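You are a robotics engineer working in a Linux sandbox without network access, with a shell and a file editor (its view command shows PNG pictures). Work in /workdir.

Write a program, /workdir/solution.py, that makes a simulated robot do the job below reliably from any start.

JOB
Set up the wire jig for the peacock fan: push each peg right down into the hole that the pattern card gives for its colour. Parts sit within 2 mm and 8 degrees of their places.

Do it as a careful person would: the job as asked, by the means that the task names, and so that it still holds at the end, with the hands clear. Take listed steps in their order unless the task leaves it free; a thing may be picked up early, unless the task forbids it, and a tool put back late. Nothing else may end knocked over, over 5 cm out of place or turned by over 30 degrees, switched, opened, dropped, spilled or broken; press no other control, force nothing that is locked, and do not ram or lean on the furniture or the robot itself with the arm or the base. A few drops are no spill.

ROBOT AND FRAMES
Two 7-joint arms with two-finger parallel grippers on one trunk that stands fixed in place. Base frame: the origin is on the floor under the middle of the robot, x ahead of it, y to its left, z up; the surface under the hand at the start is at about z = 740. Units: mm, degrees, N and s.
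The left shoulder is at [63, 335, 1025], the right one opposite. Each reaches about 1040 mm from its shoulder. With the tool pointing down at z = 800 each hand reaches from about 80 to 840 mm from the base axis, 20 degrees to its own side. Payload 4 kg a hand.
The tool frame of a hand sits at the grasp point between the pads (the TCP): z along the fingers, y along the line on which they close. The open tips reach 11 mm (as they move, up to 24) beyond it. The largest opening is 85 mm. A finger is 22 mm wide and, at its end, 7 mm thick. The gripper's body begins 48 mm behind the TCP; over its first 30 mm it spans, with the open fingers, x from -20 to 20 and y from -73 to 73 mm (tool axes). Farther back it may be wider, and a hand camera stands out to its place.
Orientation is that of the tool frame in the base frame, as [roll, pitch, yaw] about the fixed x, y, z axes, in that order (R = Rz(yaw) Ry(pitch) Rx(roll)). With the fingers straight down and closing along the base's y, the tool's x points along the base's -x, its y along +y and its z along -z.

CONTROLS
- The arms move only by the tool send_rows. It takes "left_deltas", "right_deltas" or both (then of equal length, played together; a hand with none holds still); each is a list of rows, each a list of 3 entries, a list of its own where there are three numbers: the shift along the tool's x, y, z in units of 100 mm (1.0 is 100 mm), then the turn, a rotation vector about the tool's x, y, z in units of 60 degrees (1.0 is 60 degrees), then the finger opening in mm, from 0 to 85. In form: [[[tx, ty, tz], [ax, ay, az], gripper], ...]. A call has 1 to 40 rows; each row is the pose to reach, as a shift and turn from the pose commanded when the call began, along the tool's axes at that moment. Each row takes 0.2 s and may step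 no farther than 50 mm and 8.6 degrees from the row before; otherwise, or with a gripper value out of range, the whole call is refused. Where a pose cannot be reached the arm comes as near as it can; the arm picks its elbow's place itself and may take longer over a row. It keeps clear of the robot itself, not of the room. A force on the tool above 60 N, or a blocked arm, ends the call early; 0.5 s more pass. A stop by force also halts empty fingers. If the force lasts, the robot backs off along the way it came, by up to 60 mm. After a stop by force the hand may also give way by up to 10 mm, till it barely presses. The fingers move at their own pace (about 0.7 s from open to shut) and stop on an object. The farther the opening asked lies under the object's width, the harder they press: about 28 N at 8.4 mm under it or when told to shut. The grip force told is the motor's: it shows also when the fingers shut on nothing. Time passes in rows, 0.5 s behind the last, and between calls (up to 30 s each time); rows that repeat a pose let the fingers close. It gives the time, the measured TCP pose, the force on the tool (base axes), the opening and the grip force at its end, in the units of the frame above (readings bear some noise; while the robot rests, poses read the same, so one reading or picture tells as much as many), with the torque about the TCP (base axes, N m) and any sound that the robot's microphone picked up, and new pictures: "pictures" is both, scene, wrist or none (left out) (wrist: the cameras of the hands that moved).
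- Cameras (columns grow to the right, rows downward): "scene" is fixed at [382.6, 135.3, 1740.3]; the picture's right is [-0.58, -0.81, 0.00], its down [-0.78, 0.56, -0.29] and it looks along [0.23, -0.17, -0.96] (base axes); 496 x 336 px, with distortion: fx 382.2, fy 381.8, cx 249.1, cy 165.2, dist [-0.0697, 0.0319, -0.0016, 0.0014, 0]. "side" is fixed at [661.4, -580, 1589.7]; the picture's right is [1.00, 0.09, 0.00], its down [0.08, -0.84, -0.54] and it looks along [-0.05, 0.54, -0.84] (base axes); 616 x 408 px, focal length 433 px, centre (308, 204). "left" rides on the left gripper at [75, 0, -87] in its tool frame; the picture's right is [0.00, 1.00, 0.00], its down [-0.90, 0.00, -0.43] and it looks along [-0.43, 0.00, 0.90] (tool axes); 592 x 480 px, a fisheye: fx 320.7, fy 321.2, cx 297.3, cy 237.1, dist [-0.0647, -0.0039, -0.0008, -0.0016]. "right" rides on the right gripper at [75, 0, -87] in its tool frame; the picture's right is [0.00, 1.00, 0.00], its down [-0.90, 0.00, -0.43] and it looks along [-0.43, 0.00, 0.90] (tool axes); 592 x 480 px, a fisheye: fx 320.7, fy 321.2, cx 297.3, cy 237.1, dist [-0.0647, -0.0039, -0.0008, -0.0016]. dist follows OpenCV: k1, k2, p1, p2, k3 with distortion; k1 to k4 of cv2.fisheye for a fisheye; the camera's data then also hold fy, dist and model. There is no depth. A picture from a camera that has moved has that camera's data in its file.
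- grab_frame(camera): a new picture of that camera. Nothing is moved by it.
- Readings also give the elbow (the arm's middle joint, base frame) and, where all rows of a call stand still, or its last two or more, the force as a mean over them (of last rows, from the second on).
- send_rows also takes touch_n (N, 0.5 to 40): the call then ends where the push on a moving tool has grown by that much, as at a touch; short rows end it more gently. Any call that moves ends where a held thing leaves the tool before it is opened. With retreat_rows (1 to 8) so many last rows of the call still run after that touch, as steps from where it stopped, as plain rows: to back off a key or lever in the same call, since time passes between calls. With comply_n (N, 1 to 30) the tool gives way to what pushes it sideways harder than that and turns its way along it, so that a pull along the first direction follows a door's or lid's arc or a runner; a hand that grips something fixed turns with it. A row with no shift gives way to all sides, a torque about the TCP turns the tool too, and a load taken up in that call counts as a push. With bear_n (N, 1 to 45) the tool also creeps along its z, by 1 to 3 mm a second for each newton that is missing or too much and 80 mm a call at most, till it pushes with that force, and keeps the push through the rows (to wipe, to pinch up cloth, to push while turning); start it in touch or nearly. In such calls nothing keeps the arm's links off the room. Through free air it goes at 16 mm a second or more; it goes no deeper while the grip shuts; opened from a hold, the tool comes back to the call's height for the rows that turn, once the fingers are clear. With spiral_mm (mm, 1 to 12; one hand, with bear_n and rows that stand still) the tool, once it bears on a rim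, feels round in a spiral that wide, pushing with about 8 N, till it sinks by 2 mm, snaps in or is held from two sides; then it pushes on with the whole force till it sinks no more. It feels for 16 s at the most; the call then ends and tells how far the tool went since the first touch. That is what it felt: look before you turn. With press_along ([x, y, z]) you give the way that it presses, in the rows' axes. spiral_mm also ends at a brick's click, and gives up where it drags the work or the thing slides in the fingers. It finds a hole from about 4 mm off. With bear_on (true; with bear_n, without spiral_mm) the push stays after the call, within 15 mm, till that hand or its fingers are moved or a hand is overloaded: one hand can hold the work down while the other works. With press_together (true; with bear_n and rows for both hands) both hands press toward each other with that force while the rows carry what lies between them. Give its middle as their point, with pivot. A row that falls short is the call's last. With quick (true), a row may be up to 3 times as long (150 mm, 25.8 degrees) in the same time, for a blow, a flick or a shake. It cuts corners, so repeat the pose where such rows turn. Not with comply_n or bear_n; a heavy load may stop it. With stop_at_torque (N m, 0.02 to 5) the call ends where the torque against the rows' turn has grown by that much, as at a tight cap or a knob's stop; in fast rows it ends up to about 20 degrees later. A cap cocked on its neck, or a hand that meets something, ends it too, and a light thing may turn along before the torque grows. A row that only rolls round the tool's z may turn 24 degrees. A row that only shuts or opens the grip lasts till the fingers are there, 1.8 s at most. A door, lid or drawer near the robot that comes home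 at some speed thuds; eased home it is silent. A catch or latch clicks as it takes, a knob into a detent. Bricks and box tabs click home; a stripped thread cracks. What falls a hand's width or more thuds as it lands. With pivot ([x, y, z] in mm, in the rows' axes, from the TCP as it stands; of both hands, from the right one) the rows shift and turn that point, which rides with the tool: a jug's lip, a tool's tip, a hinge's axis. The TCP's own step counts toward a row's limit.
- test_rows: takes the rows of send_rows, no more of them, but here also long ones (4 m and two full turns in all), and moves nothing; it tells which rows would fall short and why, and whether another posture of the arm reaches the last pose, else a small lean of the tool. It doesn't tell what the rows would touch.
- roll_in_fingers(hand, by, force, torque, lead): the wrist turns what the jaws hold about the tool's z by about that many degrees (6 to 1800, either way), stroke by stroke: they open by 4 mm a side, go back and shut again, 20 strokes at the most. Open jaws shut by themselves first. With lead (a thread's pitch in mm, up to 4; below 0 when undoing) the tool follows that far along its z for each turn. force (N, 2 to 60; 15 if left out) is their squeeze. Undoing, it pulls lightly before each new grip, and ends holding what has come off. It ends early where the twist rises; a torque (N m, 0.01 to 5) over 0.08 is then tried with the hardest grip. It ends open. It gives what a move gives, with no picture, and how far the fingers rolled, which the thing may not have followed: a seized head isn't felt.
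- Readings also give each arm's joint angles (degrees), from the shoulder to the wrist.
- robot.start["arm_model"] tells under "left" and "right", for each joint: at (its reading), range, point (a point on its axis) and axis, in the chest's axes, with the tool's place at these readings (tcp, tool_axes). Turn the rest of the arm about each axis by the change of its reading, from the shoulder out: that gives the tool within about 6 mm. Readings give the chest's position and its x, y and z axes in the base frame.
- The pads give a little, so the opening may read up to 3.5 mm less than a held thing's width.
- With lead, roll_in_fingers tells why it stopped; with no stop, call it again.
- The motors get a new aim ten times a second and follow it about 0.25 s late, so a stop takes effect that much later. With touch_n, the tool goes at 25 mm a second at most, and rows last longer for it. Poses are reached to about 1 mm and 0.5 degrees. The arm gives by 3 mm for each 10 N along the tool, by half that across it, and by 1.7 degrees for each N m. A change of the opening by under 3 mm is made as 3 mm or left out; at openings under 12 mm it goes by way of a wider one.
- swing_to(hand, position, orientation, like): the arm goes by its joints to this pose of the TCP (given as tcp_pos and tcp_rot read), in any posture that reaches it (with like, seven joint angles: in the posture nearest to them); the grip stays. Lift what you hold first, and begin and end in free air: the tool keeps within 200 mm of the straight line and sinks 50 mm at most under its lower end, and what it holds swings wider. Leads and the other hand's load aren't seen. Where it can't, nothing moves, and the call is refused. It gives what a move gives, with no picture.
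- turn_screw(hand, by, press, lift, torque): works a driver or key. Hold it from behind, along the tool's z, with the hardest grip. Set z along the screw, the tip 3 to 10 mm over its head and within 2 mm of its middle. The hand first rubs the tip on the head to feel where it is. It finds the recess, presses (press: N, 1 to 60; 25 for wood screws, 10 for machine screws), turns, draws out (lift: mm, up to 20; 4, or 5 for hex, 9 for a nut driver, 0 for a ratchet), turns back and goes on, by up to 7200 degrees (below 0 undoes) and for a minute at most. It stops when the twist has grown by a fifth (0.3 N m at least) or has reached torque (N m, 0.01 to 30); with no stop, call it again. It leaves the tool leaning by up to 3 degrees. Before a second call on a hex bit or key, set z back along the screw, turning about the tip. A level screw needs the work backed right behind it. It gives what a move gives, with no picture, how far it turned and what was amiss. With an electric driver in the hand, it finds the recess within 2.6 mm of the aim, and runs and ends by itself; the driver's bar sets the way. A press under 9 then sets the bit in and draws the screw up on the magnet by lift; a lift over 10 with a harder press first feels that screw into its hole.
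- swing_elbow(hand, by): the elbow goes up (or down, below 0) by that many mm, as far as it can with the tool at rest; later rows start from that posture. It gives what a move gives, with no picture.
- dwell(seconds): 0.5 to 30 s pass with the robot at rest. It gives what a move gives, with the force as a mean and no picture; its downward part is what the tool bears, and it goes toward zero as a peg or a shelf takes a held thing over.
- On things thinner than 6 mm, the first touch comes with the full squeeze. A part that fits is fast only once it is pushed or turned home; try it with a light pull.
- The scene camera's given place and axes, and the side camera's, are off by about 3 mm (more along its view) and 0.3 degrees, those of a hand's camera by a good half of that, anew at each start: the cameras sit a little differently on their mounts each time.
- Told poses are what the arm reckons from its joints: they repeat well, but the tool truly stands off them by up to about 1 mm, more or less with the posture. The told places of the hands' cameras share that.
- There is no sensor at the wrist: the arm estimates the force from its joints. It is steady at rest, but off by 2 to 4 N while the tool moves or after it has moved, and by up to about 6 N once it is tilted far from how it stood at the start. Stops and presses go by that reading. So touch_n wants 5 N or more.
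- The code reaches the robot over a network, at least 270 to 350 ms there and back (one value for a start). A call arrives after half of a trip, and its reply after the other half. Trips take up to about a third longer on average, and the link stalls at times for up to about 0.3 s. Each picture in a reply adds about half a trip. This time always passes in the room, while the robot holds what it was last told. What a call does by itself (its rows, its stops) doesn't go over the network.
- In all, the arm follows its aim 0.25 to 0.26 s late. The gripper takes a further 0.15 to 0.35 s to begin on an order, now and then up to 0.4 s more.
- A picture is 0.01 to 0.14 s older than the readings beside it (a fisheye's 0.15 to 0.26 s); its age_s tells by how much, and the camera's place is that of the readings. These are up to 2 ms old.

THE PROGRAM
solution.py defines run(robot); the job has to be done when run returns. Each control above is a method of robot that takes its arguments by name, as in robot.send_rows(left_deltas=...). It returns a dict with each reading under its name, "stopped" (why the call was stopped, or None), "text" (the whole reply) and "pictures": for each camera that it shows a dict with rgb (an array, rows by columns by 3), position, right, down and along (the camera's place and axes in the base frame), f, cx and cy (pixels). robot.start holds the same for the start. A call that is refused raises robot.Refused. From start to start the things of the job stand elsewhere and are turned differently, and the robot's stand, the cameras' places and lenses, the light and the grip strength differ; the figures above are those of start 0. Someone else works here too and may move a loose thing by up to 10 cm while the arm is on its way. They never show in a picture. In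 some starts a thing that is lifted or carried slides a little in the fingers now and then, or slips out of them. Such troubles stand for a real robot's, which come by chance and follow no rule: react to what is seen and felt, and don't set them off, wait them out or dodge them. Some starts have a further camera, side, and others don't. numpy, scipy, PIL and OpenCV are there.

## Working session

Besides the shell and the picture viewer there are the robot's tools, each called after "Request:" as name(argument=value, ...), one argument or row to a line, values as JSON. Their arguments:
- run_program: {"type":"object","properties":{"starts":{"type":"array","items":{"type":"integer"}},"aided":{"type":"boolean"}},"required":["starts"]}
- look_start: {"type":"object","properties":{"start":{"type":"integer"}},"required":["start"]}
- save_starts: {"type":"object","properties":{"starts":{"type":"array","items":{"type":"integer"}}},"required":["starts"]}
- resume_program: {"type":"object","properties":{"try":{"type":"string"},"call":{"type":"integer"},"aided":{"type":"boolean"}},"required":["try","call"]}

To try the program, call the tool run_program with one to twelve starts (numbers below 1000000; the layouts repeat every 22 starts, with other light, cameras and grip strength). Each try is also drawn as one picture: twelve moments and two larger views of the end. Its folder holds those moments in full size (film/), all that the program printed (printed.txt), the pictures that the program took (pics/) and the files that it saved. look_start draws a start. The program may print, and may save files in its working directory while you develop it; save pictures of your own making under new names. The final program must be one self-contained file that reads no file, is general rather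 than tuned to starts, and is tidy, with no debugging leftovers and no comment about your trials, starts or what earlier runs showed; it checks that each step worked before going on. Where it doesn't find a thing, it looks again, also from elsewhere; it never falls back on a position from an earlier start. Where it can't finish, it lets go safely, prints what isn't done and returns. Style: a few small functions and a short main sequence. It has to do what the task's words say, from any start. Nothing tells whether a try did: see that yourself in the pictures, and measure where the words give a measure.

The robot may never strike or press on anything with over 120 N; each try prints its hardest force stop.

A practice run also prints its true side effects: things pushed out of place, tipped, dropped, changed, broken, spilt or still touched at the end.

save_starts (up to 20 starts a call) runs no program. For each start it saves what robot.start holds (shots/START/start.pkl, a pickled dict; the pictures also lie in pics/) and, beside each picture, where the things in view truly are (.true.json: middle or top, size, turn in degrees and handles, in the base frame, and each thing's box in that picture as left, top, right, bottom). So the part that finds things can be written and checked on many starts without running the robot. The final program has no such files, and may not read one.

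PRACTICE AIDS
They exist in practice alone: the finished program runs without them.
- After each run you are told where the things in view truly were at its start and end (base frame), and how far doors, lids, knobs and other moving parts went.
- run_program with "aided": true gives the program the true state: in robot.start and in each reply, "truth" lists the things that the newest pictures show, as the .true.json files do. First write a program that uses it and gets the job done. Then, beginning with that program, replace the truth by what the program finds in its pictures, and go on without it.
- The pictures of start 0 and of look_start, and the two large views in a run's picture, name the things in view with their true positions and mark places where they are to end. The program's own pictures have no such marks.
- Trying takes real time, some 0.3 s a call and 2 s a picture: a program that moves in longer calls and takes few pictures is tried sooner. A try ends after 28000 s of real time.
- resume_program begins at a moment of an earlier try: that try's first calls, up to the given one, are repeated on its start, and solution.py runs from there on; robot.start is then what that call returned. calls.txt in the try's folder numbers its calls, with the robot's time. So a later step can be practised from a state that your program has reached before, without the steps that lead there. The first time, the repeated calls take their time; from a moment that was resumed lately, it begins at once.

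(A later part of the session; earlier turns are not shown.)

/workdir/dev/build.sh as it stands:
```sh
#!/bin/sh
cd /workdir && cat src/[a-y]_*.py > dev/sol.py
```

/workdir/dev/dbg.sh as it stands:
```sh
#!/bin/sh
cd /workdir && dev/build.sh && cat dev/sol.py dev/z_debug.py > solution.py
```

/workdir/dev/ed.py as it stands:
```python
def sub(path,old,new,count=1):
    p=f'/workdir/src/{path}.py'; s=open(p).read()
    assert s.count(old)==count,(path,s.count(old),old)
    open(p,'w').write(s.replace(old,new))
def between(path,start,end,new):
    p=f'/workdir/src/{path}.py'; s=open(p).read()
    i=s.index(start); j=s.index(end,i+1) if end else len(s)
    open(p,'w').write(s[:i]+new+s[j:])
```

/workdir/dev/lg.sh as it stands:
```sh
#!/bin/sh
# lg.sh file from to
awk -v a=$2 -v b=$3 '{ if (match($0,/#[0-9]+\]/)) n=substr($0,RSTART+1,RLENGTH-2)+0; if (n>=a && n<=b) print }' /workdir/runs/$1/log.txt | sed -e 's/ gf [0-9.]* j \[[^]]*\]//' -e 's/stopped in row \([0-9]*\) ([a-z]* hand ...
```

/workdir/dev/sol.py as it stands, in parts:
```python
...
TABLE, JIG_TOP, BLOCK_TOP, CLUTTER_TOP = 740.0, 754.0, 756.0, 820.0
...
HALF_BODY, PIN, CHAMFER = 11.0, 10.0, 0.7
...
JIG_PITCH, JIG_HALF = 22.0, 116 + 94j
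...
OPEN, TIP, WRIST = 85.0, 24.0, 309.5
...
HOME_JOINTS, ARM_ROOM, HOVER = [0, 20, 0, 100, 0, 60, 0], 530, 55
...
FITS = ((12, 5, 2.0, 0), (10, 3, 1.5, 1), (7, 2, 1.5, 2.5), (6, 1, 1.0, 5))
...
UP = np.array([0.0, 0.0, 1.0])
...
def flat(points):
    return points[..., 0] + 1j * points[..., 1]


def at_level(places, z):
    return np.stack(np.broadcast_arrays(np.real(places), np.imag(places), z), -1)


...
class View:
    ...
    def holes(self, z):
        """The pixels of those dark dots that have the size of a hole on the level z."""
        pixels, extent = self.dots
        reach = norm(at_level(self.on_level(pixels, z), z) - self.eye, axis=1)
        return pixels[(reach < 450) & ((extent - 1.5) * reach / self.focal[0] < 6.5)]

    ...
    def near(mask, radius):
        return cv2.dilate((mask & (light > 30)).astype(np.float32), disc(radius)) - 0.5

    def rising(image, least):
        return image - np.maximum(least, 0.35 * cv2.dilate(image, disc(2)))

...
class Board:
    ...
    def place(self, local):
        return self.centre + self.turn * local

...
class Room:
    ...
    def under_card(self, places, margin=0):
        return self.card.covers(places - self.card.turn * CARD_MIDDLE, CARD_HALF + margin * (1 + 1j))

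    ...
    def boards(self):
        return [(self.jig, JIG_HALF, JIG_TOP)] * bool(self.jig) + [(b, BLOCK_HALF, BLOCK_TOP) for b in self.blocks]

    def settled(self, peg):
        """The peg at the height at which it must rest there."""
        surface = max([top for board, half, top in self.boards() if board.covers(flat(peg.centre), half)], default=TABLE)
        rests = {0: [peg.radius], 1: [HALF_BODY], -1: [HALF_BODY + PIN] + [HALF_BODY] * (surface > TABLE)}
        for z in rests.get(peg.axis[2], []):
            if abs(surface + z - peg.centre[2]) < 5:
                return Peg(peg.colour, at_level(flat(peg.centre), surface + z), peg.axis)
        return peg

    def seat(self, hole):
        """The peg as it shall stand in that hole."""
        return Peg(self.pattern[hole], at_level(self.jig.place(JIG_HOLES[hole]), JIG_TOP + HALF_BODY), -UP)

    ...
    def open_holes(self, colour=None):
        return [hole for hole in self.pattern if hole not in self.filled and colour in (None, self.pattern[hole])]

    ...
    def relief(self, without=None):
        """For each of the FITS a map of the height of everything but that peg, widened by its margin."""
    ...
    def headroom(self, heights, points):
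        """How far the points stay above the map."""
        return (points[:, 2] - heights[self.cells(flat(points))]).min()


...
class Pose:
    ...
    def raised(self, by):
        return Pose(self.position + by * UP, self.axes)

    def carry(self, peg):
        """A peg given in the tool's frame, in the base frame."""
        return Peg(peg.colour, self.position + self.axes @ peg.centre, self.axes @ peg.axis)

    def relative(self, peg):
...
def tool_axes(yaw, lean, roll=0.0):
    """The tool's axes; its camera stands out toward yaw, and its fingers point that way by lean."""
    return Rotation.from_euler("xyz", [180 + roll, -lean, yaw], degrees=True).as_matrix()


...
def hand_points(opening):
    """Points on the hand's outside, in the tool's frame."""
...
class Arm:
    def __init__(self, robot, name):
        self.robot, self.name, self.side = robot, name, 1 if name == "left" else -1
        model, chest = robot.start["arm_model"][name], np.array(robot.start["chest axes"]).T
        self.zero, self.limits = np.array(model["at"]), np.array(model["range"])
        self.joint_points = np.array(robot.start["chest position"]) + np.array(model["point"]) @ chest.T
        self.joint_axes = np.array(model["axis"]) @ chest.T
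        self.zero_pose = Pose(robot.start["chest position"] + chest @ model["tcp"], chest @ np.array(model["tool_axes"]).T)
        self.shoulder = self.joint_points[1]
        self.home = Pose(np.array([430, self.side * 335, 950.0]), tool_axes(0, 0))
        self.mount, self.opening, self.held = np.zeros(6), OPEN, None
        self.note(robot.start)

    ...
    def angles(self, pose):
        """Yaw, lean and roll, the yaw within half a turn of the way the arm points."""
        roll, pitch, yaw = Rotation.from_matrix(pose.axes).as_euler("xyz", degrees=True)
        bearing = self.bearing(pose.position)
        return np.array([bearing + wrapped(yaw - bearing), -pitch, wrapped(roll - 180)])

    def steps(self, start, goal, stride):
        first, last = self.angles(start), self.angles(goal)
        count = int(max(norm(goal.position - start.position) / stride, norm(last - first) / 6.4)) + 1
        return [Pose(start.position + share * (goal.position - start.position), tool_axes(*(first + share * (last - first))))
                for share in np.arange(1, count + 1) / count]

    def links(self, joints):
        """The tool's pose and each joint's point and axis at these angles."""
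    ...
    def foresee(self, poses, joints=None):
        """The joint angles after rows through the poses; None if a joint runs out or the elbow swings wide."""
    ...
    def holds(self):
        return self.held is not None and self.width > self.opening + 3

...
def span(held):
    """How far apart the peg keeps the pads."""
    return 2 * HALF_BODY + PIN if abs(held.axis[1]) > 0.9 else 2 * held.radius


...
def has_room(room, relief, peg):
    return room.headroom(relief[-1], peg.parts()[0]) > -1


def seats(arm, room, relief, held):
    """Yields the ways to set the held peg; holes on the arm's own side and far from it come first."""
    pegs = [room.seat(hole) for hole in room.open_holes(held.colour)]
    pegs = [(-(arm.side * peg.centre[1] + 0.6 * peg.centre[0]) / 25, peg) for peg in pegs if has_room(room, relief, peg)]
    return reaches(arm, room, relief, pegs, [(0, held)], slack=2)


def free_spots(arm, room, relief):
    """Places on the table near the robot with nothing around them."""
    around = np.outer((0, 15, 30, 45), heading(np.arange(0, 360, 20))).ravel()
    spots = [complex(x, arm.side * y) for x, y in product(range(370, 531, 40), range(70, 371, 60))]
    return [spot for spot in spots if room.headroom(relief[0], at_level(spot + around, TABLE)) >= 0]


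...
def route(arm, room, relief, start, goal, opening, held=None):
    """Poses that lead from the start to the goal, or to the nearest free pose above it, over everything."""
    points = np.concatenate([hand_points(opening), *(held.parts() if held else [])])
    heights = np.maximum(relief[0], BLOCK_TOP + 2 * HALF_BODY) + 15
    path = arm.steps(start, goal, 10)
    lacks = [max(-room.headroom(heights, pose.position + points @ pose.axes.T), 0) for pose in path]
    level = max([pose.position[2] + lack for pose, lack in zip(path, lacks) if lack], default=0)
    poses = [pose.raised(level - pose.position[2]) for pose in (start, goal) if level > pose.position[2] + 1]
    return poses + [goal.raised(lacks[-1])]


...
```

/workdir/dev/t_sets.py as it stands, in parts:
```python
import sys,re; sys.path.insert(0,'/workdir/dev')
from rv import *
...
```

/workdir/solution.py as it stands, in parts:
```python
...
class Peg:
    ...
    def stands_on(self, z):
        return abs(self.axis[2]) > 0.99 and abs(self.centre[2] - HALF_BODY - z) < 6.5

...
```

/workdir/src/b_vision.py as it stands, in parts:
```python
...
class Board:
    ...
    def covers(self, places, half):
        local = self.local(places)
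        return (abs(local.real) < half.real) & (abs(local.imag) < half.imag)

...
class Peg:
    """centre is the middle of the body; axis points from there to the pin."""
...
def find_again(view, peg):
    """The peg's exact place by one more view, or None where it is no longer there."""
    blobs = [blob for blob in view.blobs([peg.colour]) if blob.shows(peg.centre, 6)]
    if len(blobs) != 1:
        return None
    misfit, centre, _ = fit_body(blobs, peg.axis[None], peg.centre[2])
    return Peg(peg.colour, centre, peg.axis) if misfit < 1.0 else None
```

```bash
cd /workdir && dev/lg.sh 011_start18 455 520 220 | grep -v "TRUE wire\|TRUE peg block\|TRUE pattern" | head -130
```

```text
[816 #455] pic 99 right
[816 #455] TRUE jig peg 22.0 [531.0, -70.0, 756.0] yaw -174.0 tilt 1
[818 #456] r 2 [469.8, -58.2, 854.9] 29.2/18.1/-0.2 F [0.3, 0.8, 0.0] w 85.1 
[818 #457] pic 100 right
[818 #457] < find_blocks (Board((683.3-283.4j),95.0))
[818 #457] < examine teal[530.4, -71.1, 761.0]UPR
[818 #457] < choose_place Reach([680.5, -104.7, 784.6]@15/15/0 op34 held teal[-1.0, 0.0, 20.0]ax[-0.26, 0.0, 0.97] peg teal[684.6, -103.6, 765.0]UPR)
[818 #457] < choose_grasp (Reach([526.7, -73.2, 780.6]@30/15/0 op34 held teal[-1.0, 0.0, 20.0]ax[-0.26, 0.0, 0.97] peg teal[530.4, -71.1, 761.0]UPR), seats)
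[818 #457] > take right teal[530.4, -71.1, 761.0]UPR Reach([526.7, -73.2, 780.6]@30/15/0 op34 held teal[-1.0, 0.0, 20.0]ax[-0.26, 0.0, 0.97] peg teal[530.4, -71.1, 761.0]UPR)
[820 #458] r 2 [527.0, -73.2, 835.6] 30.1/14.8/0.1 F [-0.4, 0.4, -0.3] w 85.1 
[820 #459] pic 101 right
[820 #459] < find_again teal[530.3, -71.3, 761.0]UPR
[824 #460] r 3 [526.7, -72.7, 836.4] 30.0/14.9/-0.1 F [-1.4, -0.3, -0.3] w 34.0 
[825 #461] r 1 [526.8, -72.7, 820.9] 30.0/14.9/0.0 F [-0.8, 0.2, 0.2] w 34.0 
[828 #462] r 11 {'touch_n': 7} [527.4, -73.2, 780.8] 30.1/14.8/-0.1 F [-0.5, 0.7, 1.4] w 34.0 
[830 #463] r 3 [526.7, -73.9, 781.0] 30.0/15.2/0.0 F [0.0, 0.6, 2.1] w 21.7 
[831 #464] r 3 [526.5, -73.8, 796.0] 30.0/15.2/0.0 F [1.3, -0.4, 1.1] w 21.7 
[832 #465] r 2 [526.9, -73.7, 835.6] 30.0/15.2/0.0 F [0.5, 0.2, 1.6] w 21.7 
[832 #465] > push_home right 
[834 #466] r 6 [646.7, -34.4, 840.3] 27.2/15.0/-0.2 F [-0.5, -2.3, -1.8] w 21.7 
[834 #467] HELD teal true-est tool [1.9, 1.1, -0.0] base [2.1, -0.1, 0.5] tilt 2 est 0
[834 #467] pic 102 right
[834 #467] TRUE jig peg 22.0 [652.0, -33.0, 816.0] yaw -178.0 tilt 2
[834 #467] < find_jig Board((684.8-16.1j),-89.8)
[834 #467] < choose_place Reach([681.7, -105.0, 784.8]@15/15/0 op34 held teal[-1.7, 0.0, 20.0]ax[-0.26, 0.0, 0.97] peg teal[685.1, -104.1, 765.0]UPR)
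[837 #468] r 4 [681.8, -104.9, 839.0] 14.5/14.9/0.4 F [1.1, 3.0, -0.1] w 21.7 
[838 #469] r 1 [682.2, -104.7, 825.6] 15.2/15.2/-0.2 F [1.5, 1.7, 1.1] w 21.7 
[840 #470] r 7 {'touch_n': 7} [681.2, -105.2, 798.3] 15.0/15.0/0.0 F [0.5, 0.5, 1.2] w 21.7 
[842 #471] r 10 {'touch_n': 5} [681.9, -105.0, 795.2] 15.0/14.9/0.0 F [-0.4, 1.3, 0.4] w 21.7 ["TOUCH 7
[844 #472] r 4 {'bear_n': 10} [682.0, -104.8, 795.2] 15.0/15.3/0.0 F [-2.7, 0.6, 10.1] w 21.7 
[861 #473] r 4 {'bear_n': 20, 'spiral_mm': 5} [684.7, -99.5, 795.0] 15.0/15.2/0.2 F [-3.2, 0.6, 6.8] w 21.7 ['the right tool went since the first touch: [2.8, 5.4, -0.1]']
[861 #473] !! push_home Trouble('the teal peg did not go into D9')
[861 #473] > recover left 
[861 #473] > recover right 
[862 #474] r 3 [684.4, -101.4, 843.9] 15.0/14.9/0.0 F [-0.3, -0.7, -0.5] w 21.7 
[862 #474] > put_down right stands
[862 #474] < choose_place Reach([407.2, -72.2, 780.8]@38/15/0 op34 held teal[-1.7, 0.0, 20.0]ax[-0.26, 0.0, 0.97] peg teal[410.0, -70.0, 761.0]UPR)
[866 #475] r 12 [407.3, -72.6, 835.9] 37.1/14.6/-0.1 F [-0.5, 0.9, -1.6] w 21.7 
[868 #476] r 10 {'touch_n': 7} [406.8, -72.8, 786.3] 37.6/14.9/0.0 F [0.2, 0.1, -0.6] w 21.7 
[871 #477] r 15 {'touch_n': 5} [407.3, -72.3, 781.1] 37.6/15.0/0.0 F [1.7, -0.4, 0.6] w 21.7 ["TOUCH 8
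[871 #477] > let_go right 34.0
[873 #478] r 3 [407.3, -72.4, 781.1] 37.6/15.0/0.0 F [1.5, -0.4, 0.2] w 34.4 
[874 #479] r 3 [406.8, -72.7, 836.4] 37.6/15.0/-0.1 F [1.1, 0.4, -0.3] w 34.4 
[877 #480] r 3 [406.9, -72.8, 836.0] 37.6/15.0/0.0 F [1.2, 0.5, -0.2] w 85.1 
[877 #480] < put_down teal[410.0, -70.0, 761.0]UPR
[878 #481] r 1 [407.3, -72.6, 849.9] 37.6/15.0/0.0 F [0.8, 0.5, 0.7] w 85.1 
[878 #481] > survey (left, right) (5.209445330007899-29.544232590366242j)
[880 #482] r 7 [430.0, -334.9, 949.8] 0.1/-0.0/0.1 F [-1.7, 0.8, 0.8] w 85.1 
[882 #483] l 3 [360.6, 340.1, 1023.4] 3.0/5.1/-0.2 F [0.5, 0.1, -0.6] w 85.1 
[882 #484] pic 103 left
[882 #484] TRUE jig peg 22.0 [411.0, -69.0, 756.0] yaw -167.0 tilt 1
[885 #485] l 6 [614.3, 346.8, 1011.1] 2.3/25.0/0.0 F [-3.0, 0.5, 0.3] w 85.1 
[885 #486] pic 104 left
[888 #487] l 6 [620.6, 101.3, 1010.9] -21.8/25.1/0.0 F [-3.4, -0.1, -4.4] w 85.1 
[888 #488] pic 105 left
[891 #489] l 5 [406.6, 131.2, 1021.3] -29.5/14.9/-0.2 F [0.5, 0.8, -1.0] w 85.1 
[891 #490] pic 106 left
[894 #491] l 6 [429.5, 335.2, 949.4] 0.3/-0.2/-0.1 F [-1.6, 0.0, -1.6] w 85.1 
[895 #492] r 3 [360.4, -340.6, 1022.6] -1.0/5.1/-0.1 F [0.7, 1.4, 0.4] w 85.1 
[895 #493] pic 107 right
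[898 #494] r 6 [614.1, -348.7, 1010.3] -1.6/24.7/0.1 F [0.2, -0.3, 1.0] w 85.1 
[898 #495] pic 108 right
[902 #496] r 6 [619.8, -103.1, 1011.7] 22.7/25.2/-0.1 F [-0.3, -0.5, -3.0] w 85.1 
[902 #497] pic 109 right
[905 #498] r 5 [407.3, -132.0, 1021.1] 30.2/15.0/0.1 F [0.2, -0.1, 0.1] w 85.1 
[905 #499] pic 110 right
[908 #500] r 6 [430.2, -334.7, 950.5] 0.2/-0.2/0.0 F [0.7, 1.0, 1.2] w 85.1 
[908 #500] < find_jig Board((685-15j),-89.9)
[908 #500] < find_blocks (Board((707.9+239.6j),94.2), Board((683.2-283.5j),94.9))
[908 #500] ROOM Board((685-15j),-89.9) (Board((707.9+239.6j),94.2), Board((683.2-283.5j),94.9)) [3, 10, 16, 22, 27, 29, 33, 39, 41, 46, 52] Board((853.5-28.6j),-89.8)
[908 #500] teal[410.9, -69.1, 761.0]UPR
[908 #500] teal[803.0, -226.2, 751.0]ax[-1.0, -0.03, -0.0]
[908 #500] purple[777.4, -393.3, 748.5]ax[-0.17, 0.98, 0.0]
[908 #500] > examine right teal[410.9, -69.1, 761.0]UPR
[911 #501] r 7 [406.9, -122.1, 858.9] 37.2/11.2/-0.2 F [0.6, 0.9, 0.5] w 85.1 
[911 #502] pic 111 right
[912 #503] r 2 [359.7, -57.7, 860.3] 37.0/11.4/-0.3 F [1.0, 0.1, 1.0] w 85.1 
[912 #504] pic 112 right
[912 #504] < find_blocks ()
[912 #504] < examine teal[411.1, -69.4, 761.0]UPR
[912 #504] < choose_place Reach([681.0, -104.1, 784.6]@15/15/0 op34 held teal[-1.0, 0.0, 20.0]ax[-0.26, 0.0, 0.97] peg teal[685.1, -103.0, 765.0]UPR)
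[912 #504] < choose_grasp (Reach([407.7, -72.0, 780.6]@38/15/0 op34 held teal[-1.0, 0.0, 20.0]ax[-0.26, 0.0, 0.97] peg teal[411.1, -69.4, 761.0]UPR), seats)
[912 #504] > take right teal[411.1, -69.4, 761.0]UPR Reach([407.7, -72.0, 780.6]@38/15/0 op34 held teal[-1.0, 0.0, 20.0]ax[-0.26, 0.0, 0.97] peg teal[411.1, -69.4, 761.0]UPR)
[914 #505] r 2 [408.3, -71.7, 835.6] 37.5/14.9/0.2 F [1.2, 1.4, -0.9] w 85.1 
[914 #506] pic 113 right
[914 #506] < find_again teal[410.9, -70.1, 761.0]UPR
[917 #507] r 3 [408.7, -72.2, 835.5] 37.5/15.0/0.1 F [1.0, 0.2, -0.7] w 34.4 
[918 #508] r 1 [407.7, -72.9, 820.5] 37.5/15.0/0.1 F [0.8, -0.1, -1.0] w 34.4 
[921 #509] r 10 {'touch_n': 7} [407.7, -72.9, 780.2] 37.5/14.9/0.1 F [0.6, 2.2, 0.8] w 34.4 
[923 #510] r 3 [407.7, -73.0, 780.4] 37.5/15.0/0.1 F [0.7, 2.5, 0.9] w 13.1 
[925 #511] r 3 [407.7, -73.0, 780.4] 37.5/15.0/0.1 F [0.8, 2.4, 0.7] w 34.4 
[925 #511] !! take Trouble('the fingers missed the teal peg')
[925 #511] > recover left 
[925 #511] > recover right 
[926 #512] r 3 [407.7, -72.7, 835.8] 37.5/15.0/0.1 F [0.6, 1.7, -0.6] w 34.4 
[927 #513] r 1 [407.2, -73.0, 850.3] 37.5/15.0/0.1 F [1.0, 0.8, -1.1] w 34.4 
[930 #514] r 3 [407.2, -72.9, 850.1] 37.5/15.0/0.1 F [1.1, 0.8, -1.1] w 85.1 
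[930 #514] > survey (left, right) (14.999999999999991+25.980762113533164j)
[932 #515] r 7 [429.6, -334.8, 950.5] -0.3/0.1/0.2 F [-0.2, 1.4, 0.2] w 85.1 
[933 #516] l 3 [369.9, 399.3, 1023.6] 13.5/5.3/-0.1 F [-1.4, 2.0, -1.4] w 85.1 
[933 #517] pic 114 left
[933 #517] TRUE jig peg 22.0 [466.0, -23.0, 751.0] yaw 118.0 tilt 91
[937 #518] l 6 [623.3, 396.0, 1011.4] 7.4/24.9/-0.1 F [-4.2, 2.2, -2.0] w 85.1 
[937 #519] pic 115 left
[940 #520] l 6 [626.5, 151.1, 1010.7] -17.4/24.9/0.1 F [-3.7, 1.0, -1.1] w 85.1 
```

```bash
cd /workdir && cat > dev/t_depth.py <<'EOF'
import sys,re,glob,numpy as np
for d in sorted(sum((glob.glob(f'/workdir/runs/{a}*') for a in sys.argv[1:]),[])):
    O=[]; ctx=None; H=[]
    for l in open(d+'/log.txt'):
        m=re.search(r'\] *> (\w+) (\w)',l)
        if m:
            if m.group(1)=='let_go' and ctx=='push_home': O.append(f'{H[-2]:.1f}>{H[-1]:.1f}')
            ctx=m.group(1)
        m=re.search(r'< choose_place Reach\((\[.*?\])@',l)
        if m: pos=np.array(eval(m.group(1)))
        m=re.search(r'send_ \w \d+ (\{.*?\}) (\[.*?\]) (\S+)/(\S+)/(\S+)',l)
        if m and ctx=='push_home': H.append(eval(m.group(2))[2]-pos[2])
    print(d[14:],' '.join(O))
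EOF
timeout 60 python3 dev/t_depth.py 010 011
```

```text
010_start0 0.1>0.1 -0.1>-0.2 0.3>0.0 0.3>0.1 0.4>0.4 0.6>0.6 0.0>-0.1 1.0>0.9 0.4>0.4 0.1>0.1 0.6>0.4 1.1>1.1 0.7>0.2 1.3>0.9 -1.7>-2.2 -1.8>-2.3 -1.1>-2.5 0.0>-3.1 3.6>1.3 0.6>0.6 -1.2>-1.5 -1.5>-2.1 -1.0>-1.2 -3.2>-2.9
010_start1 -0.1>-0.2 0.5>0.5 0.6>0.5 -0.4>-0.6 -1.1>-2.2 0.9>0.9 0.7>0.4 0.0>-0.1 0.2>0.2 0.1>0.0 -0.7>-1.0 1.8>0.0 1.7>1.2 1.2>0.3
010_start10 0.5>0.4 0.2>0.2 -3.2>-3.2 -2.8>-3.2 -0.1>-0.2 0.1>0.1 0.0>-0.1 0.2>0.2 0.3>0.3 -1.9>-2.1 -1.2>-3.6 0.3>0.3 -0.5>-0.7 0.2>0.1 0.2>0.1 -0.1>-0.3 -3.0>-3.1 -3.1>-3.2
010_start12 0.1>0.1 0.5>0.1 0.4>0.4 0.1>0.1 0.2>-1.1
010_start3 0.5>0.4 0.6>-2.3 -0.6>-1.0 -0.2>-0.4
010_start5 0.5>0.4 0.9>0.9 0.5>0.4 -0.4>-0.5 0.3>0.3 0.2>0.2 0.1>0.1 -0.3>-1.2 -1.0>-1.5 0.8>0.8 0.7>0.7 0.6>0.4 0.2>0.0 0.8>0.7 -1.7>-2.3 -1.2>-1.6 -1.3>-2.8 -1.4>-1.9 0.1>-2.5 -1.4>-1.8 2.0>1.6 -1.1>-1.5 -1.4>-1.7 -0.2>-0.7 3.0>-1.5 -2.3>-2.3 -0.5>-0.9
011_start13 0.0>-0.1 0.0>-0.1 0.5>0.4 0.4>0.3 0.6>0.5 0.1>0.0 0.4>0.3 0.6>0.5 0.2>0.0 0.9>0.8 0.4>0.2 -0.1>-0.3 0.6>0.5 0.3>0.2
011_start14 0.5>0.0 0.2>0.0 -0.7>-1.2 0.1>-1.4 0.1>0.0 0.3>0.2 0.3>0.2 0.5>0.2 -0.3>-0.3 -0.6>-0.8 0.7>0.6 0.2>0.0 0.5>0.0 -1.0>-1.1
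011_start15 0.6>0.5 0.4>0.2 0.6>0.5 0.3>0.3 -0.3>-0.4 0.1>0.0 -0.2>-0.3 0.0>-0.1 0.6>0.5 -0.2>-0.5 0.4>0.3 0.2>0.0 0.6>0.5 0.1>0.0
011_start16 -0.6>-1.8 -3.8>-3.8 0.6>-4.2 0.2>-4.7 0.4>-1.9 0.3>-2.9 0.6>0.5 0.4>0.3 0.1>-1.2 -1.3>-4.6 -0.8>-4.2 0.5>-0.1 0.5>0.0 -4.0>-4.0
011_start17 0.6>0.3 0.4>0.0 -1.4>-3.5 -1.8>-1.9 0.1>0.0 0.7>0.6 1.2>1.0 0.2>0.1 -0.2>-0.2 -0.8>-0.9 -0.3>-0.7 0.2>-0.7 0.1>-0.1 0.0>-0.4
011_start18 -0.3>-0.4 -0.4>-0.5 -0.3>-0.3 0.2>0.1 0.1>0.0 0.7>0.6 0.1>0.0 0.2>0.1 0.3>0.0 1.8>-0.1 0.3>0.1 0.3>0.2 0.0>-0.5 0.6>0.0
011_start19 -0.3>-1.4 5.1>3.3 -2.4>-4.7 0.6>0.5 0.2>-1.3 -0.4>-0.6 -0.1>-2.0 0.0>-0.2 0.1>-0.7 0.3>0.1 0.0>-0.3 0.9>-0.1 0.4>0.0 -1.2>-1.6
011_start20 0.3>-0.7 0.4>-1.5 -0.2>-0.5 0.3>0.0 0.2>-0.2 1.0>0.7 0.3>-0.1 0.4>0.3 0.3>0.2 0.9>0.8 0.2>0.1 0.1>0.0 0.7>0.5 0.3>0.0
```

```bash
cd /workdir && cat > /tmp/e1.py <<'EOF'
import sys; sys.path.insert(0,'/workdir/dev')
from ed import *
sub('b_vision','return Peg(peg.colour, centre, peg.axis) if misfit < 1.0 else None','return Peg(peg.colour, centre, peg.axis) if misfit < 1.3 else None')
between('c_room','    def settled(self, peg):','    def seat(self, hole):','''    def settled(self, peg):
        """The peg at the height at which it must rest there: lying, on its head, in a hole or on its pin."""
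        tops = [top for board, half, top in self.boards() if board.covers(flat(peg.centre), half)]
        surface = max(tops, default=TABLE)
        rests = {0: [peg.radius], 1: [HALF_BODY], -1: [HALF_BODY] * bool(tops) + [HALF_BODY + PIN]}
        for z in rests.get(peg.axis[2], []):
            if abs(surface + z - peg.centre[2]) < (7 if peg.upright else 5):
                return Peg(peg.colour, at_level(flat(peg.centre), surface + z), peg.axis)
        return peg

''')
EOF
python3 /tmp/e1.py && dev/build.sh && awk 'length>120 {print FILENAME": "FNR": "length": "$0}' src/*.py; cat dev/t_sets.py
```

```text
src/b_vision.py: 125: 132:         "gold": [near((green > 0.18) & (yellow > 0.55) & (red > 0.1), 6), rising(np.minimum(green, 0.5), 0.125), yellow - 0.4, red],
src/c_room.py: 30: 121:         covered = seen.any(0) & ~bare.any(0) & ~self.jig.covers(places, JIG_HALF + 8 + 8j) & ~self.under_card(places, 20)
src/d_arm.py: 52: 123:         self.zero_pose = Pose(robot.start["chest position"] + chest @ model["tcp"], chest @ np.array(model["tool_axes"]).T)
src/d_arm.py: 92: 125:         return [Pose(start.position + share * (goal.position - start.position), tool_axes(*(first + share * (last - first))))
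src/d_arm.py: 103: 121:         return Pose(turn @ self.zero_pose.position + shift, turn @ self.zero_pose.axes), np.array(points), np.array(axes)
src/d_arm.py: 112: 129:                 error = np.append(step.position - pose.position, 300 * Rotation.from_matrix(step.axes @ pose.axes.T).as_rotvec())
src/e_plan.py: 50: 130:     ends = [(5 + 4 / depth + abs(shift) / 4, Peg(colour, np.array([shift, -way * PIN / 2, TIP - depth]), np.array([0.0, way, 0])))
src/e_plan.py: 60: 135:     cost = twist / 90 + 3 * sideways + 5 * abs(axes[..., 2, 1]) + np.maximum(stretch - 680, 0) / 20 + np.maximum(330 - stretch, 0) / 30
src/e_plan.py: 79: 121:         key, pose, opening = (p, s, *holds[h].axis), Pose(positions[p, s, h], axes[p, s, h]), span(holds[h]) + FITS[f][0]
src/e_plan.py: 80: 130:         if key not in done and room.headroom(relief[f], pose.position + hand_points(opening) @ pose.axes.T) + slack >= FITS[f][2]:
src/e_plan.py: 92: 121:     pegs = [(-(arm.side * peg.centre[1] + 0.6 * peg.centre[0]) / 25, peg) for peg in pegs if has_room(room, relief, peg)]
src/e_plan.py: 105: 122:     pegs = [(0, Peg(held.colour, at_level(spot, TABLE + HALF_BODY + PIN), -UP)) for spot in free_spots(arm, room, relief)]
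src/e_plan.py: 136: 123:     poses = route(arm, room, relief, arm.links(joints)[0], reach.pose.raised(HOVER), reach.opening if held else OPEN, held)
src/f_steps.py: 273: 121:     print(f"Not done: {', '.join(missing)}." if missing else f"Done: all {len(room.pattern)} pegs stand in their holes.")
import sys,re; sys.path.insert(0,'/workdir/dev')
from rv import *
def sets(name):
    """(kind, [pic indices]) from the log"""
    out=[]; cur=None
    for l in open(f'/workdir/runs/{name}/log.txt'):
        m=re.match(r'\[\d+ #\d+\](\s*)([><!]+ \w+|pic \d+|ROOM)',l)
        if not m: continue
        w=m.group(2)
        if w.startswith('> '):
            if w[2:] in('survey','examine','take','push_home','put_down','calibrate'): cur=[w[2:],[]]; out.append(cur)
        elif w.startswith('pic') and cur: cur[1].append(int(w[4:]))
    return out
def truths(R,idx):
    T={}
    for i in idx:
        for t in R.truth(i) or []:
            if t['name']=='jig peg': T[tuple(np.round(t['centre'],0))]=t
    return list(T.values())
def cls(t):
    if t['tilt']>170: return 'head'
    if 80<t['tilt']<100: return 'lying'
    if t['tilt']>10: return 'lean'
    return {756:'pin',760:'seat',762:'block'}.get(round(t['centre'][2]),'other')
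def pcls(p):
    return 'head' if p.axis[2]>.99 else 'up' if p.axis[2]<-.99 else 'lying' if abs(p.axis[2])<.01 else 'lean'
if __name__=='__main__':
    from collections import defaultdict,Counter
    E=defaultdict(list); C=defaultdict(Counter); bad=[]
    for name in sys.argv[1:]:
        R=Run(name)
        for kind,idx in sets(name):
            if kind not in('survey','examine') or len(idx)<2: continue
            V=[R.view(i) for i in idx]; T=truths(R,idx); P=find_pegs(V); used=set()
            for t in T:
                c=np.array(t['centre']); col=COL[t['size'][0]]
                if kind=='examine' and not all(v.clear(v.pixels(c)) and norm(c-v.eye)<280 for v in V): continue
                m=[p for p in P if p.colour==col and norm(p.centre+5*p.axis-c)<16]
                key=(kind,col,cls(t))
                if not m: C[key]['miss']+=1; bad.append((name,idx[0],key,'miss',c)); continue
                p=m[0]; used.add(p); C[key][pcls(p)]+=1
                tp=true_peg(t)
                if tp: E[key].append(p.centre-tp.centre)
                else: E[key].append(p.centre+5*p.axis-c)
                want={'seat':'up','pin':'up','block':'up','other':'up'}.get(cls(t),cls(t))
                if norm(E[key][-1][:2])>6: bad.append((name,idx[0],key,'far',c))
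                if want!=pcls(p): bad.append((name,idx[0],key,pcls(p),c))
    for k in sorted(C):
        e=np.array(E[k]) if E[k] else np.zeros((1,3))
        print(k,dict(C[k]),'xy max %.1f p90 %.1f'%(norm(e[:,:2],axis=1).max(),np.percentile(norm(e[:,:2],axis=1),90)),'z %.1f [%.1f %.1f]'%(e[:,2].mean(),e[:,2].min(),e[:,2].max()))
    pickle.dump(bad,open('/workdir/tmp/bad.pkl','wb'))
```

```bash
cd /workdir && cat > /tmp/e2.py <<'EOF'
import sys; sys.path.insert(0,'/workdir/dev')
from ed import *
sub('b_vision','''        "gold": [near((green > 0.18) & (yellow > 0.55) & (red > 0.1), 6), rising(np.minimum(green, 0.5), 0.125), yellow - 0.4, red],
''','''        "gold": [near((green > 0.18) & (yellow > 0.55) & (red > 0.1), 6), rising(np.minimum(green, 0.5), 0.125),
                 yellow - 0.4, red],
''')
sub('c_room','''        covered = seen.any(0) & ~bare.any(0) & ~self.jig.covers(places, JIG_HALF + 8 + 8j) & ~self.under_card(places, 20)
''','''        known = self.jig.covers(places, JIG_HALF + 8 + 8j) | self.under_card(places, 20)
        covered = seen.any(0) & ~bare.any(0) & ~known
''')
sub('d_arm','''        model, chest = robot.start["arm_model"][name], np.array(robot.start["chest axes"]).T
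''','''        model = robot.start["arm_model"][name]
        origin, chest = np.array(robot.start["chest position"]), np.array(robot.start["chest axes"]).T
''')
sub('d_arm','''np.array(robot.start["chest position"]) + np.array(model["point"]) @ chest.T''','''origin + np.array(model["point"]) @ chest.T''')
sub('d_arm','''Pose(robot.start["chest position"] + chest @ model["tcp"],''','''Pose(origin + chest @ model["tcp"],''')
sub('d_arm','''        first, last = self.angles(start), self.angles(goal)
        count = int(max(norm(goal.position - start.position) / stride, norm(last - first) / 6.4)) + 1
        return [Pose(start.position + share * (goal.position - start.position), tool_axes(*(first + share * (last - first))))
''','''        shift, turn = goal.position - start.position, self.angles(goal) - self.angles(start)
        count = int(max(norm(shift) / stride, norm(turn) / 6.4)) + 1
        return [Pose(start.position + share * shift, tool_axes(*(self.angles(start) + share * turn)))
''')
sub('d_arm','''        return Pose(turn @ self.zero_pose.position + shift, turn @ self.zero_pose.axes), np.array(points), np.array(axes)
''','''        tool = Pose(turn @ self.zero_pose.position + shift, turn @ self.zero_pose.axes)
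        return tool, np.array(points), np.array(axes)
''')
sub('d_arm','''                error = np.append(step.position - pose.position, 300 * Rotation.from_matrix(step.axes @ pose.axes.T).as_rotvec())
''','''                turn = Rotation.from_matrix(step.axes @ pose.axes.T).as_rotvec()
                error = np.append(step.position - pose.position, 300 * turn)
''')
sub('e_plan','''    ends = [(5 + 4 / depth + abs(shift) / 4, Peg(colour, np.array([shift, -way * PIN / 2, TIP - depth]), np.array([0.0, way, 0])))
''','''    ends = [(5 + 4 / depth + abs(shift) / 4,
             Peg(colour, np.array([shift, -way * PIN / 2, TIP - depth]), np.array([0.0, way, 0])))
''')
sub('e_plan','''    cost = twist / 90 + 3 * sideways + 5 * abs(axes[..., 2, 1]) + np.maximum(stretch - 680, 0) / 20 + np.maximum(330 - stretch, 0) / 30
''','''    cost = (twist / 90 + 3 * sideways + 5 * abs(axes[..., 2, 1])
            + np.maximum(stretch - 680, 0) / 20 + np.maximum(330 - stretch, 0) / 30)
''')
sub('e_plan','''        key, pose, opening = (p, s, *holds[h].axis), Pose(positions[p, s, h], axes[p, s, h]), span(holds[h]) + FITS[f][0]
        if key not in done and room.headroom(relief[f], pose.position + hand_points(opening) @ pose.axes.T) + slack >= FITS[f][2]:
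''','''        key, (spare, _, gap, _) = (p, s, *holds[h].axis), FITS[f]
        pose, opening = Pose(positions[p, s, h], axes[p, s, h]), span(holds[h]) + spare
        if key not in done and room.headroom(relief[f], pose.place(hand_points(opening))) + slack >= gap:
''')
sub('d_arm','''    def carry(self, peg):
        """A peg given in the tool's frame, in the base frame."""
        return Peg(peg.colour, self.position + self.axes @ peg.centre, self.axes @ peg.axis)
''','''    def place(self, points):
        """Points given in the tool's frame, in the base frame."""
        return self.position + points @ self.axes.T
''')
sub('e_plan','pose.position + points @ pose.axes.T','pose.place(points)')
sub('e_plan','''    pegs = [room.seat(hole) for hole in room.open_holes(held.colour)]
    pegs = [(-(arm.side * peg.centre[1] + 0.6 * peg.centre[0]) / 25, peg) for peg in pegs if has_room(room, relief, peg)]
''','''    pegs = [peg for peg in map(room.seat, room.open_holes(held.colour)) if has_room(room, relief, peg)]
    pegs = [(-(arm.side * peg.centre[1] + 0.6 * peg.centre[0]) / 25, peg) for peg in pegs]
''')
sub('e_plan','''    pegs = [(0, Peg(held.colour, at_level(spot, TABLE + HALF_BODY + PIN), -UP)) for spot in free_spots(arm, room, relief)]
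''','''    centres = [at_level(spot, TABLE + HALF_BODY + PIN) for spot in free_spots(arm, room, relief)]
    pegs = [(0, Peg(held.colour, centre, -UP)) for centre in centres]
''')
sub('e_plan','''    poses = route(arm, room, relief, arm.links(joints)[0], reach.pose.raised(HOVER), reach.opening if held else OPEN, held)
    return arm.foresee(poses + [reach.pose, reach.pose.raised(HOVER)], joints)
''','''    above = reach.pose.raised(HOVER)
    poses = route(arm, room, relief, arm.links(joints)[0], above, reach.opening if held else OPEN, held)
    return arm.foresee(poses + [reach.pose, above], joints)
''')
sub('f_steps','''    print(f"Not done: {', '.join(missing)}." if missing else f"Done: all {len(room.pattern)} pegs stand in their holes.")''',
'''    print(f"Not done: {', '.join(missing)}." if missing else f"Done: all {len(room.pattern)} pegs are set.")''')
EOF
python3 /tmp/e2.py && dev/build.sh && awk 'length>120 {print FILENAME": "FNR": "length": "$0}' src/*.py; grep -n "carry" src/*.py dev/*.py | grep -v "dev/sol.py"; tail -c 200 dev/sol.py | xxd | tail -2; python3 -m pyflakes dev/sol.py 2>&1 | head
```

```text
dev/z_debug.py:64:                    e = arm.pose.carry(arm.held); c = e.centre + 5 * e.axis
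python3.13: No module named pyflakesbash: xxd: command not found
```

```bash
cd /workdir && sed -i 's/e = arm.pose.carry(arm.held);/e = Peg(arm.held.colour, arm.pose.place(arm.held.centre), arm.pose.axes @ arm.held.axis);/' dev/z_debug.py && tail -c 50 dev/sol.py | od -c | tail -4; (timeout 550 python3 dev/t_sets.py 011_start13 011_start14 011_start17 011_start18 011_start20 > tmp/sets.txt 2>&1 &) ; timeout 500 python3 dev/t_plan.py 4 21 2>&1 | tail -40; sleep 5; cat tmp/sets.txt
```

```text
0000020   e   n   (   r   o   o   m   .   p   a   t   t   e   r   n   )
0000040   }       p   e   g   s       a   r   e       s   e   t   .   "
0000060   )  \n
0000062
  l gold   [727. 144. 761.] ax[-0. -0. -1.] g 1/15/0 sp12 held[-4.  0. 23.][-0.3  0.   1. ] seats [707.   7. 765.] -3/15/0 sp12 0.1s
  r gold   [ 646. -258.  767.] ax[-0. -0. -1.] g -0/15/0 sp12 held[-1.  0. 20.][-0.3  0.   1. ] seats [685. -59. 765.] -1/15/0 sp12 0.1s
  r gold   [ 697. -314.  767.] ax[-0. -0. -1.] g -2/15/0 sp12 held[-1.  0. 20.][-0.3  0.   1. ] seats [707. -37. 765.] -2/15/0 sp12 0.1s
  l teal   [629. 144. 761.] ax[-0. -0. -1.] g 4/15/0 sp12 held[-4.  0. 23.][-0.3  0.   1. ] seats [729.  51. 765.] 1/15/0 sp12 0.1s
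  l blue   [685. 235. 767.] ax[-0. -0. -1.] g 2/15/0 sp12 held[-1.  0. 20.][-0.3  0.   1. ] seats [663. -15. 765.] 0/15/0 sp12 0.1s
  l purple [685. 287. 767.] ax[-0. -0. -1.] g -3/15/0 sp12 held[-1.  0. 20.][-0.3  0.   1. ] seats [641.  51. 765.] 4/15/0 sp12 0.1s
  l teal   [740. 287. 767.] ax[-0. -0. -1.] g -3/15/0 sp12 held[-1.  0. 20.][-0.3  0.   1. ] seats [685.  73. 765.] -7/15/0 sp12 0.1s
  l purple [811. 249. 748.] ax[ 1.  0. -0.] g 8/20/0 sp12 held[-3.  0. 20.][0.9 0.  0.3] rests [370. 310. 748.] -162/20/-8 sp12 0.5s
  l purple [370. 310. 748.] ax[-1.  -0.2  0. ] g 14/-45/0 sp12 held[ 3.  0. 23.][-0.7  0.   0.7] stands [530.  70. 761.] -1/45/0 sp12 0.1s
  l purple [530.  70. 761.] ax[-0. -0. -1.] g -1/15/0 sp12 held[-1.  0. 20.][-0.3  0.   1. ] seats [619.   7. 765.] 0/15/0 sp12 0.1s
  r purple [ 650. -207.  767.] ax[-0. -0. -1.] g 3/15/0 sp12 held[-1.  0. 20.][-0.3  0.   1. ] seats [641. -81. 765.] -1/15/0 sp12 0.1s
  r teal   [ 701. -262.  767.] ax[-0. -0. -1.] g 1/15/0 sp12 held[-1.  0. 20.][-0.3  0.   1. ] seats [729. -81. 765.] 2/15/0 sp12 0.1s
  r purple [ 752. -318.  767.] ax[-0. -0. -1.] g -1/15/0 sp12 held[-1.  0. 20.][-0.3  0.   1. ] seats [619. -37. 765.] 2/15/0 sp12 0.1s
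  r teal   [ 633. -371.  751.] ax[ 0.1  1.  -0. ] g 88/-0/0 sp12 held[ 0.  0. 16.][1. 0. 0.] rests [ 370. -190.  751.] -165/-0/-0 sp12 0.5s
  r teal   [ 370. -190.  751.] ax[-0.8 -0.6  0. ] g 14/-45/0 sp12 held[ 3.  0. 20.][-0.7  0.   0.7] stands [530. -70. 761.] 1/45/0 sp12 0.1s
  r teal   [530. -70. 761.] ax[-0. -0. -1.] g 1/15/0 sp12 held[-1.  0. 20.][-0.3  0.   1. ] seats [ 685. -103.  765.] -5/15/0 sp12 0.1s
  r teal   [ 731. -168.  751.] ax[-0.  1. -0.] g 77/-0/-7 sp12 held[-4.  0. 22.][1. 0. 0.] rests [ 370. -190.  751.] 165/-0/-0 sp12 0.3s
  r teal   [ 370. -190.  751.] ax[-1.  -0.2  0. ] g -14/-45/0 sp12 held[ 3.  0. 20.][-0.7  0.   0.7] stands [530. -70. 761.] 1/45/0 sp12 0.1s
  r teal   [530. -70. 761.] ax[-0. -0. -1.] g 1/15/0 sp12 held[-1.  0. 20.][-0.3  0.   1. ] seats [751. -15. 765.] -2/15/0 sp12 0.1s
  open []
== layout 21 14
  l gold   [702. 374. 761.] ax[-0. -0. -1.] g 4/15/0 sp12 held[-4.  0. 23.][-0.3  0.   1. ] seats [685.  79. 765.] -0/15/0 sp12 0.1s
  l gold   [741. 194. 761.] ax[-0. -0. -1.] g -3/15/0 sp12 held[-4.  0. 23.][-0.3  0.   1. ] seats [707.  57. 765.] 1/15/0 sp12 0.1s
  r gold   [ 630. -215.  767.] ax[-0. -0. -1.] g 3/15/0 sp12 held[-1.  0. 20.][-0.3  0.   1. ] seats [685.  -9. 765.] 2/15/0 sp12 0.1s
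  r gold   [ 696. -320.  747.] ax[ 0. -1.  0.] g 90/-0/0 sp12 held[ 0.  0. 20.][-1.  0.  0.] rests [ 450. -310.  747.] 0/-0/0 sp12 0.5s
  r gold   [ 450. -310.  747.] ax[-1.  -0.1  0. ] g 0/-45/0 sp12 held[ 5.  0. 23.][-0.7  0.   0.7] stands [530. -70. 761.] 0/45/0 sp12 0.2s
  r gold   [530. -70. 761.] ax[-0. -0. -1.] g 0/15/0 sp12 held[-1.  0. 20.][-0.3  0.   1. ] seats [707.  13. 765.] 2/15/0 sp12 0.1s
  l teal   [630. 233. 767.] ax[-0. -0. -1.] g 3/15/0 sp12 held[-1.  0. 20.][-0.3  0.   1. ] seats [729. 101. 765.] -3/15/0 sp12 0.1s
  l blue   [685. 285. 767.] ax[-0. -0. -1.] g -3/15/0 sp12 held[-1.  0. 20.][-0.3  0.   1. ] seats [663.  35. 765.] -4/15/0 sp12 0.1s
  l purple [685. 337. 767.] ax[-0. -0. -1.] g -0/15/0 sp12 held[-1.  0. 20.][-0.3  0.   1. ] seats [641. 101. 765.] -1/15/0 sp12 0.1s
  l purple [740. 285. 767.] ax[-0. -0. -1.] g -3/15/0 sp12 held[-1.  0. 20.][-0.3  0.   1. ] seats [619.  57. 765.] -4/15/0 sp12 0.1s
  l teal   [775. 437. 751.] ax[-0.9 -0.4 -0. ] g 14/10/0 sp12 held[ 0.  0. 17.][-1.   0.  -0.2] rests [410. 130. 751.] 0/10/-0 sp12 0.3s
  l teal   [410. 130. 751.] ax[-0.9  0.5  0. ] g -0/-45/-0 sp12 held[ 3.  0. 20.][-0.7  0.   0.7] stands [530.  70. 761.] -1/45/0 sp12 0.1s
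  l teal   [530.  70. 761.] ax[-0. -0. -1.] g -1/15/0 sp12 held[-1.  0. 20.][-0.3  0.   1. ] seats [685. 123. 765.] 4/15/0 sp12 0.1s
  r teal   [ 630. -267.  767.] ax[-0. -0. -1.] g 1/15/0 sp12 held[-1.  0. 20.][-0.3  0.   1. ] seats [729. -31. 765.] -2/15/0 sp12 0.1s
  r purple [ 637. -125.  761.] ax[-0. -0. -1.] g 2/15/0 sp12 held[-4.  0. 23.][-0.3  0.   1. ] seats [641. -31. 765.] 2/15/0 sp12 0.1s
  r teal   [ 685. -215.  767.] ax[-0. -0. -1.] g -3/15/0 sp12 held[-1.  0. 20.][-0.3  0.   1. ] seats [685. -53. 765.] 6/15/0 sp12 0.1s
  r teal   [ 740. -163.  767.] ax[-0. -0. -1.] g 1/15/0 sp12 held[-1.  0. 20.][-0.3  0.   1. ] seats [751.  35. 765.] 2/15/0 sp12 0.1s
  r purple [ 740. -267.  767.] ax[-0. -0. -1.] g 2/15/0 sp12 held[-1.  0. 20.][-0.3  0.   1. ] seats [619.  13. 765.] -2/15/0 sp12 0.1s
  open []
```

```bash
cd /workdir && for i in $(seq 1 100); do pgrep -f t_sets.py >/dev/null || break; sleep 5; done; cat tmp/sets.txt
```

```text
('examine', 'blue', 'block') {'up': 12, 'miss': 3} xy max 1.1 p90 1.0 z 0.8 [-1.5 2.4]
('examine', 'blue', 'seat') {'miss': 12, 'up': 5} xy max 2.8 p90 2.5 z 2.0 [-0.5 3.5]
('examine', 'gold', 'block') {'up': 19} xy max 2.3 p90 1.8 z 2.9 [0.2 5.1]
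('examine', 'gold', 'lying') {'lying': 15} xy max 2.1 p90 1.5 z 0.6 [-1.0 1.9]
('examine', 'gold', 'pin') {'up': 8} xy max 1.3 p90 1.2 z 2.8 [1.1 3.6]
('examine', 'gold', 'seat') {'up': 12, 'miss': 18} xy max 2.4 p90 2.1 z 2.1 [-0.0 4.1]
('examine', 'purple', 'block') {'up': 32, 'miss': 4} xy max 2.0 p90 1.3 z 0.9 [-1.3 2.4]
('examine', 'purple', 'lying') {'miss': 5, 'lying': 33} xy max 2.8 p90 2.2 z 1.8 [-1.7 5.4]
('examine', 'purple', 'pin') {'up': 19, 'miss': 1} xy max 3.4 p90 2.5 z 1.2 [-0.7 4.0]
('examine', 'purple', 'seat') {'up': 36, 'miss': 3} xy max 3.2 p90 2.6 z 1.2 [-1.9 3.2]
('examine', 'teal', 'block') {'up': 57, 'miss': 1} xy max 2.2 p90 1.7 z 1.1 [-1.4 3.7]
('examine', 'teal', 'lying') {'lying': 39, 'miss': 4} xy max 2.3 p90 2.0 z 0.8 [-2.8 4.5]
('examine', 'teal', 'pin') {'up': 15} xy max 2.1 p90 1.6 z 1.9 [-1.0 4.1]
('examine', 'teal', 'seat') {'up': 17, 'miss': 4} xy max 2.3 p90 2.2 z 1.2 [-0.5 3.4]
('survey', 'blue', 'block') {'up': 9} xy max 1.2 p90 1.2 z 0.7 [-0.0 1.5]
('survey', 'blue', 'seat') {'up': 14} xy max 2.0 p90 1.4 z 2.4 [0.9 6.6]
('survey', 'gold', 'block') {'up': 19} xy max 1.9 p90 1.9 z 2.6 [-1.5 5.5]
('survey', 'gold', 'lying') {'lying': 8} xy max 1.2 p90 1.1 z 2.2 [1.4 2.9]
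('survey', 'gold', 'pin') {'up': 2} xy max 0.8 p90 0.8 z 2.8 [1.8 3.8]
('survey', 'gold', 'seat') {'up': 63} xy max 2.3 p90 1.4 z 2.3 [0.9 6.4]
('survey', 'purple', 'block') {'up': 27} xy max 1.7 p90 1.5 z 1.2 [-1.3 3.4]
('survey', 'purple', 'lying') {'lying': 20} xy max 2.1 p90 1.8 z 2.3 [1.0 4.9]
('survey', 'purple', 'pin') {'up': 10} xy max 2.1 p90 1.9 z 1.6 [0.6 2.5]
('survey', 'purple', 'seat') {'up': 35} xy max 1.8 p90 1.2 z 1.8 [0.0 6.0]
('survey', 'teal', 'block') {'up': 38} xy max 2.1 p90 1.6 z 0.8 [-0.9 2.3]
('survey', 'teal', 'lying') {'lying': 32} xy max 1.5 p90 1.3 z 1.0 [-1.4 3.4]
('survey', 'teal', 'pin') {'up': 2} xy max 0.6 p90 0.6 z -0.1 [-1.1 0.8]
('survey', 'teal', 'seat') {'up': 43} xy max 1.4 p90 1.1 z 1.2 [-0.3 2.5]
```

```bash
cd /workdir && python3 - <<'EOF'
import sys; sys.path.insert(0,'/workdir/dev')
from ed import *
sub('b_vision','abs(self.centre[2] - HALF_BODY - z) < 6.5','abs(self.centre[2] - HALF_BODY - z) < 7.5')
EOF
dev/dbg.sh && python3 -c "import ast;ast.parse(open('/workdir/solution.py').read())"
```

```text
(no output)
```

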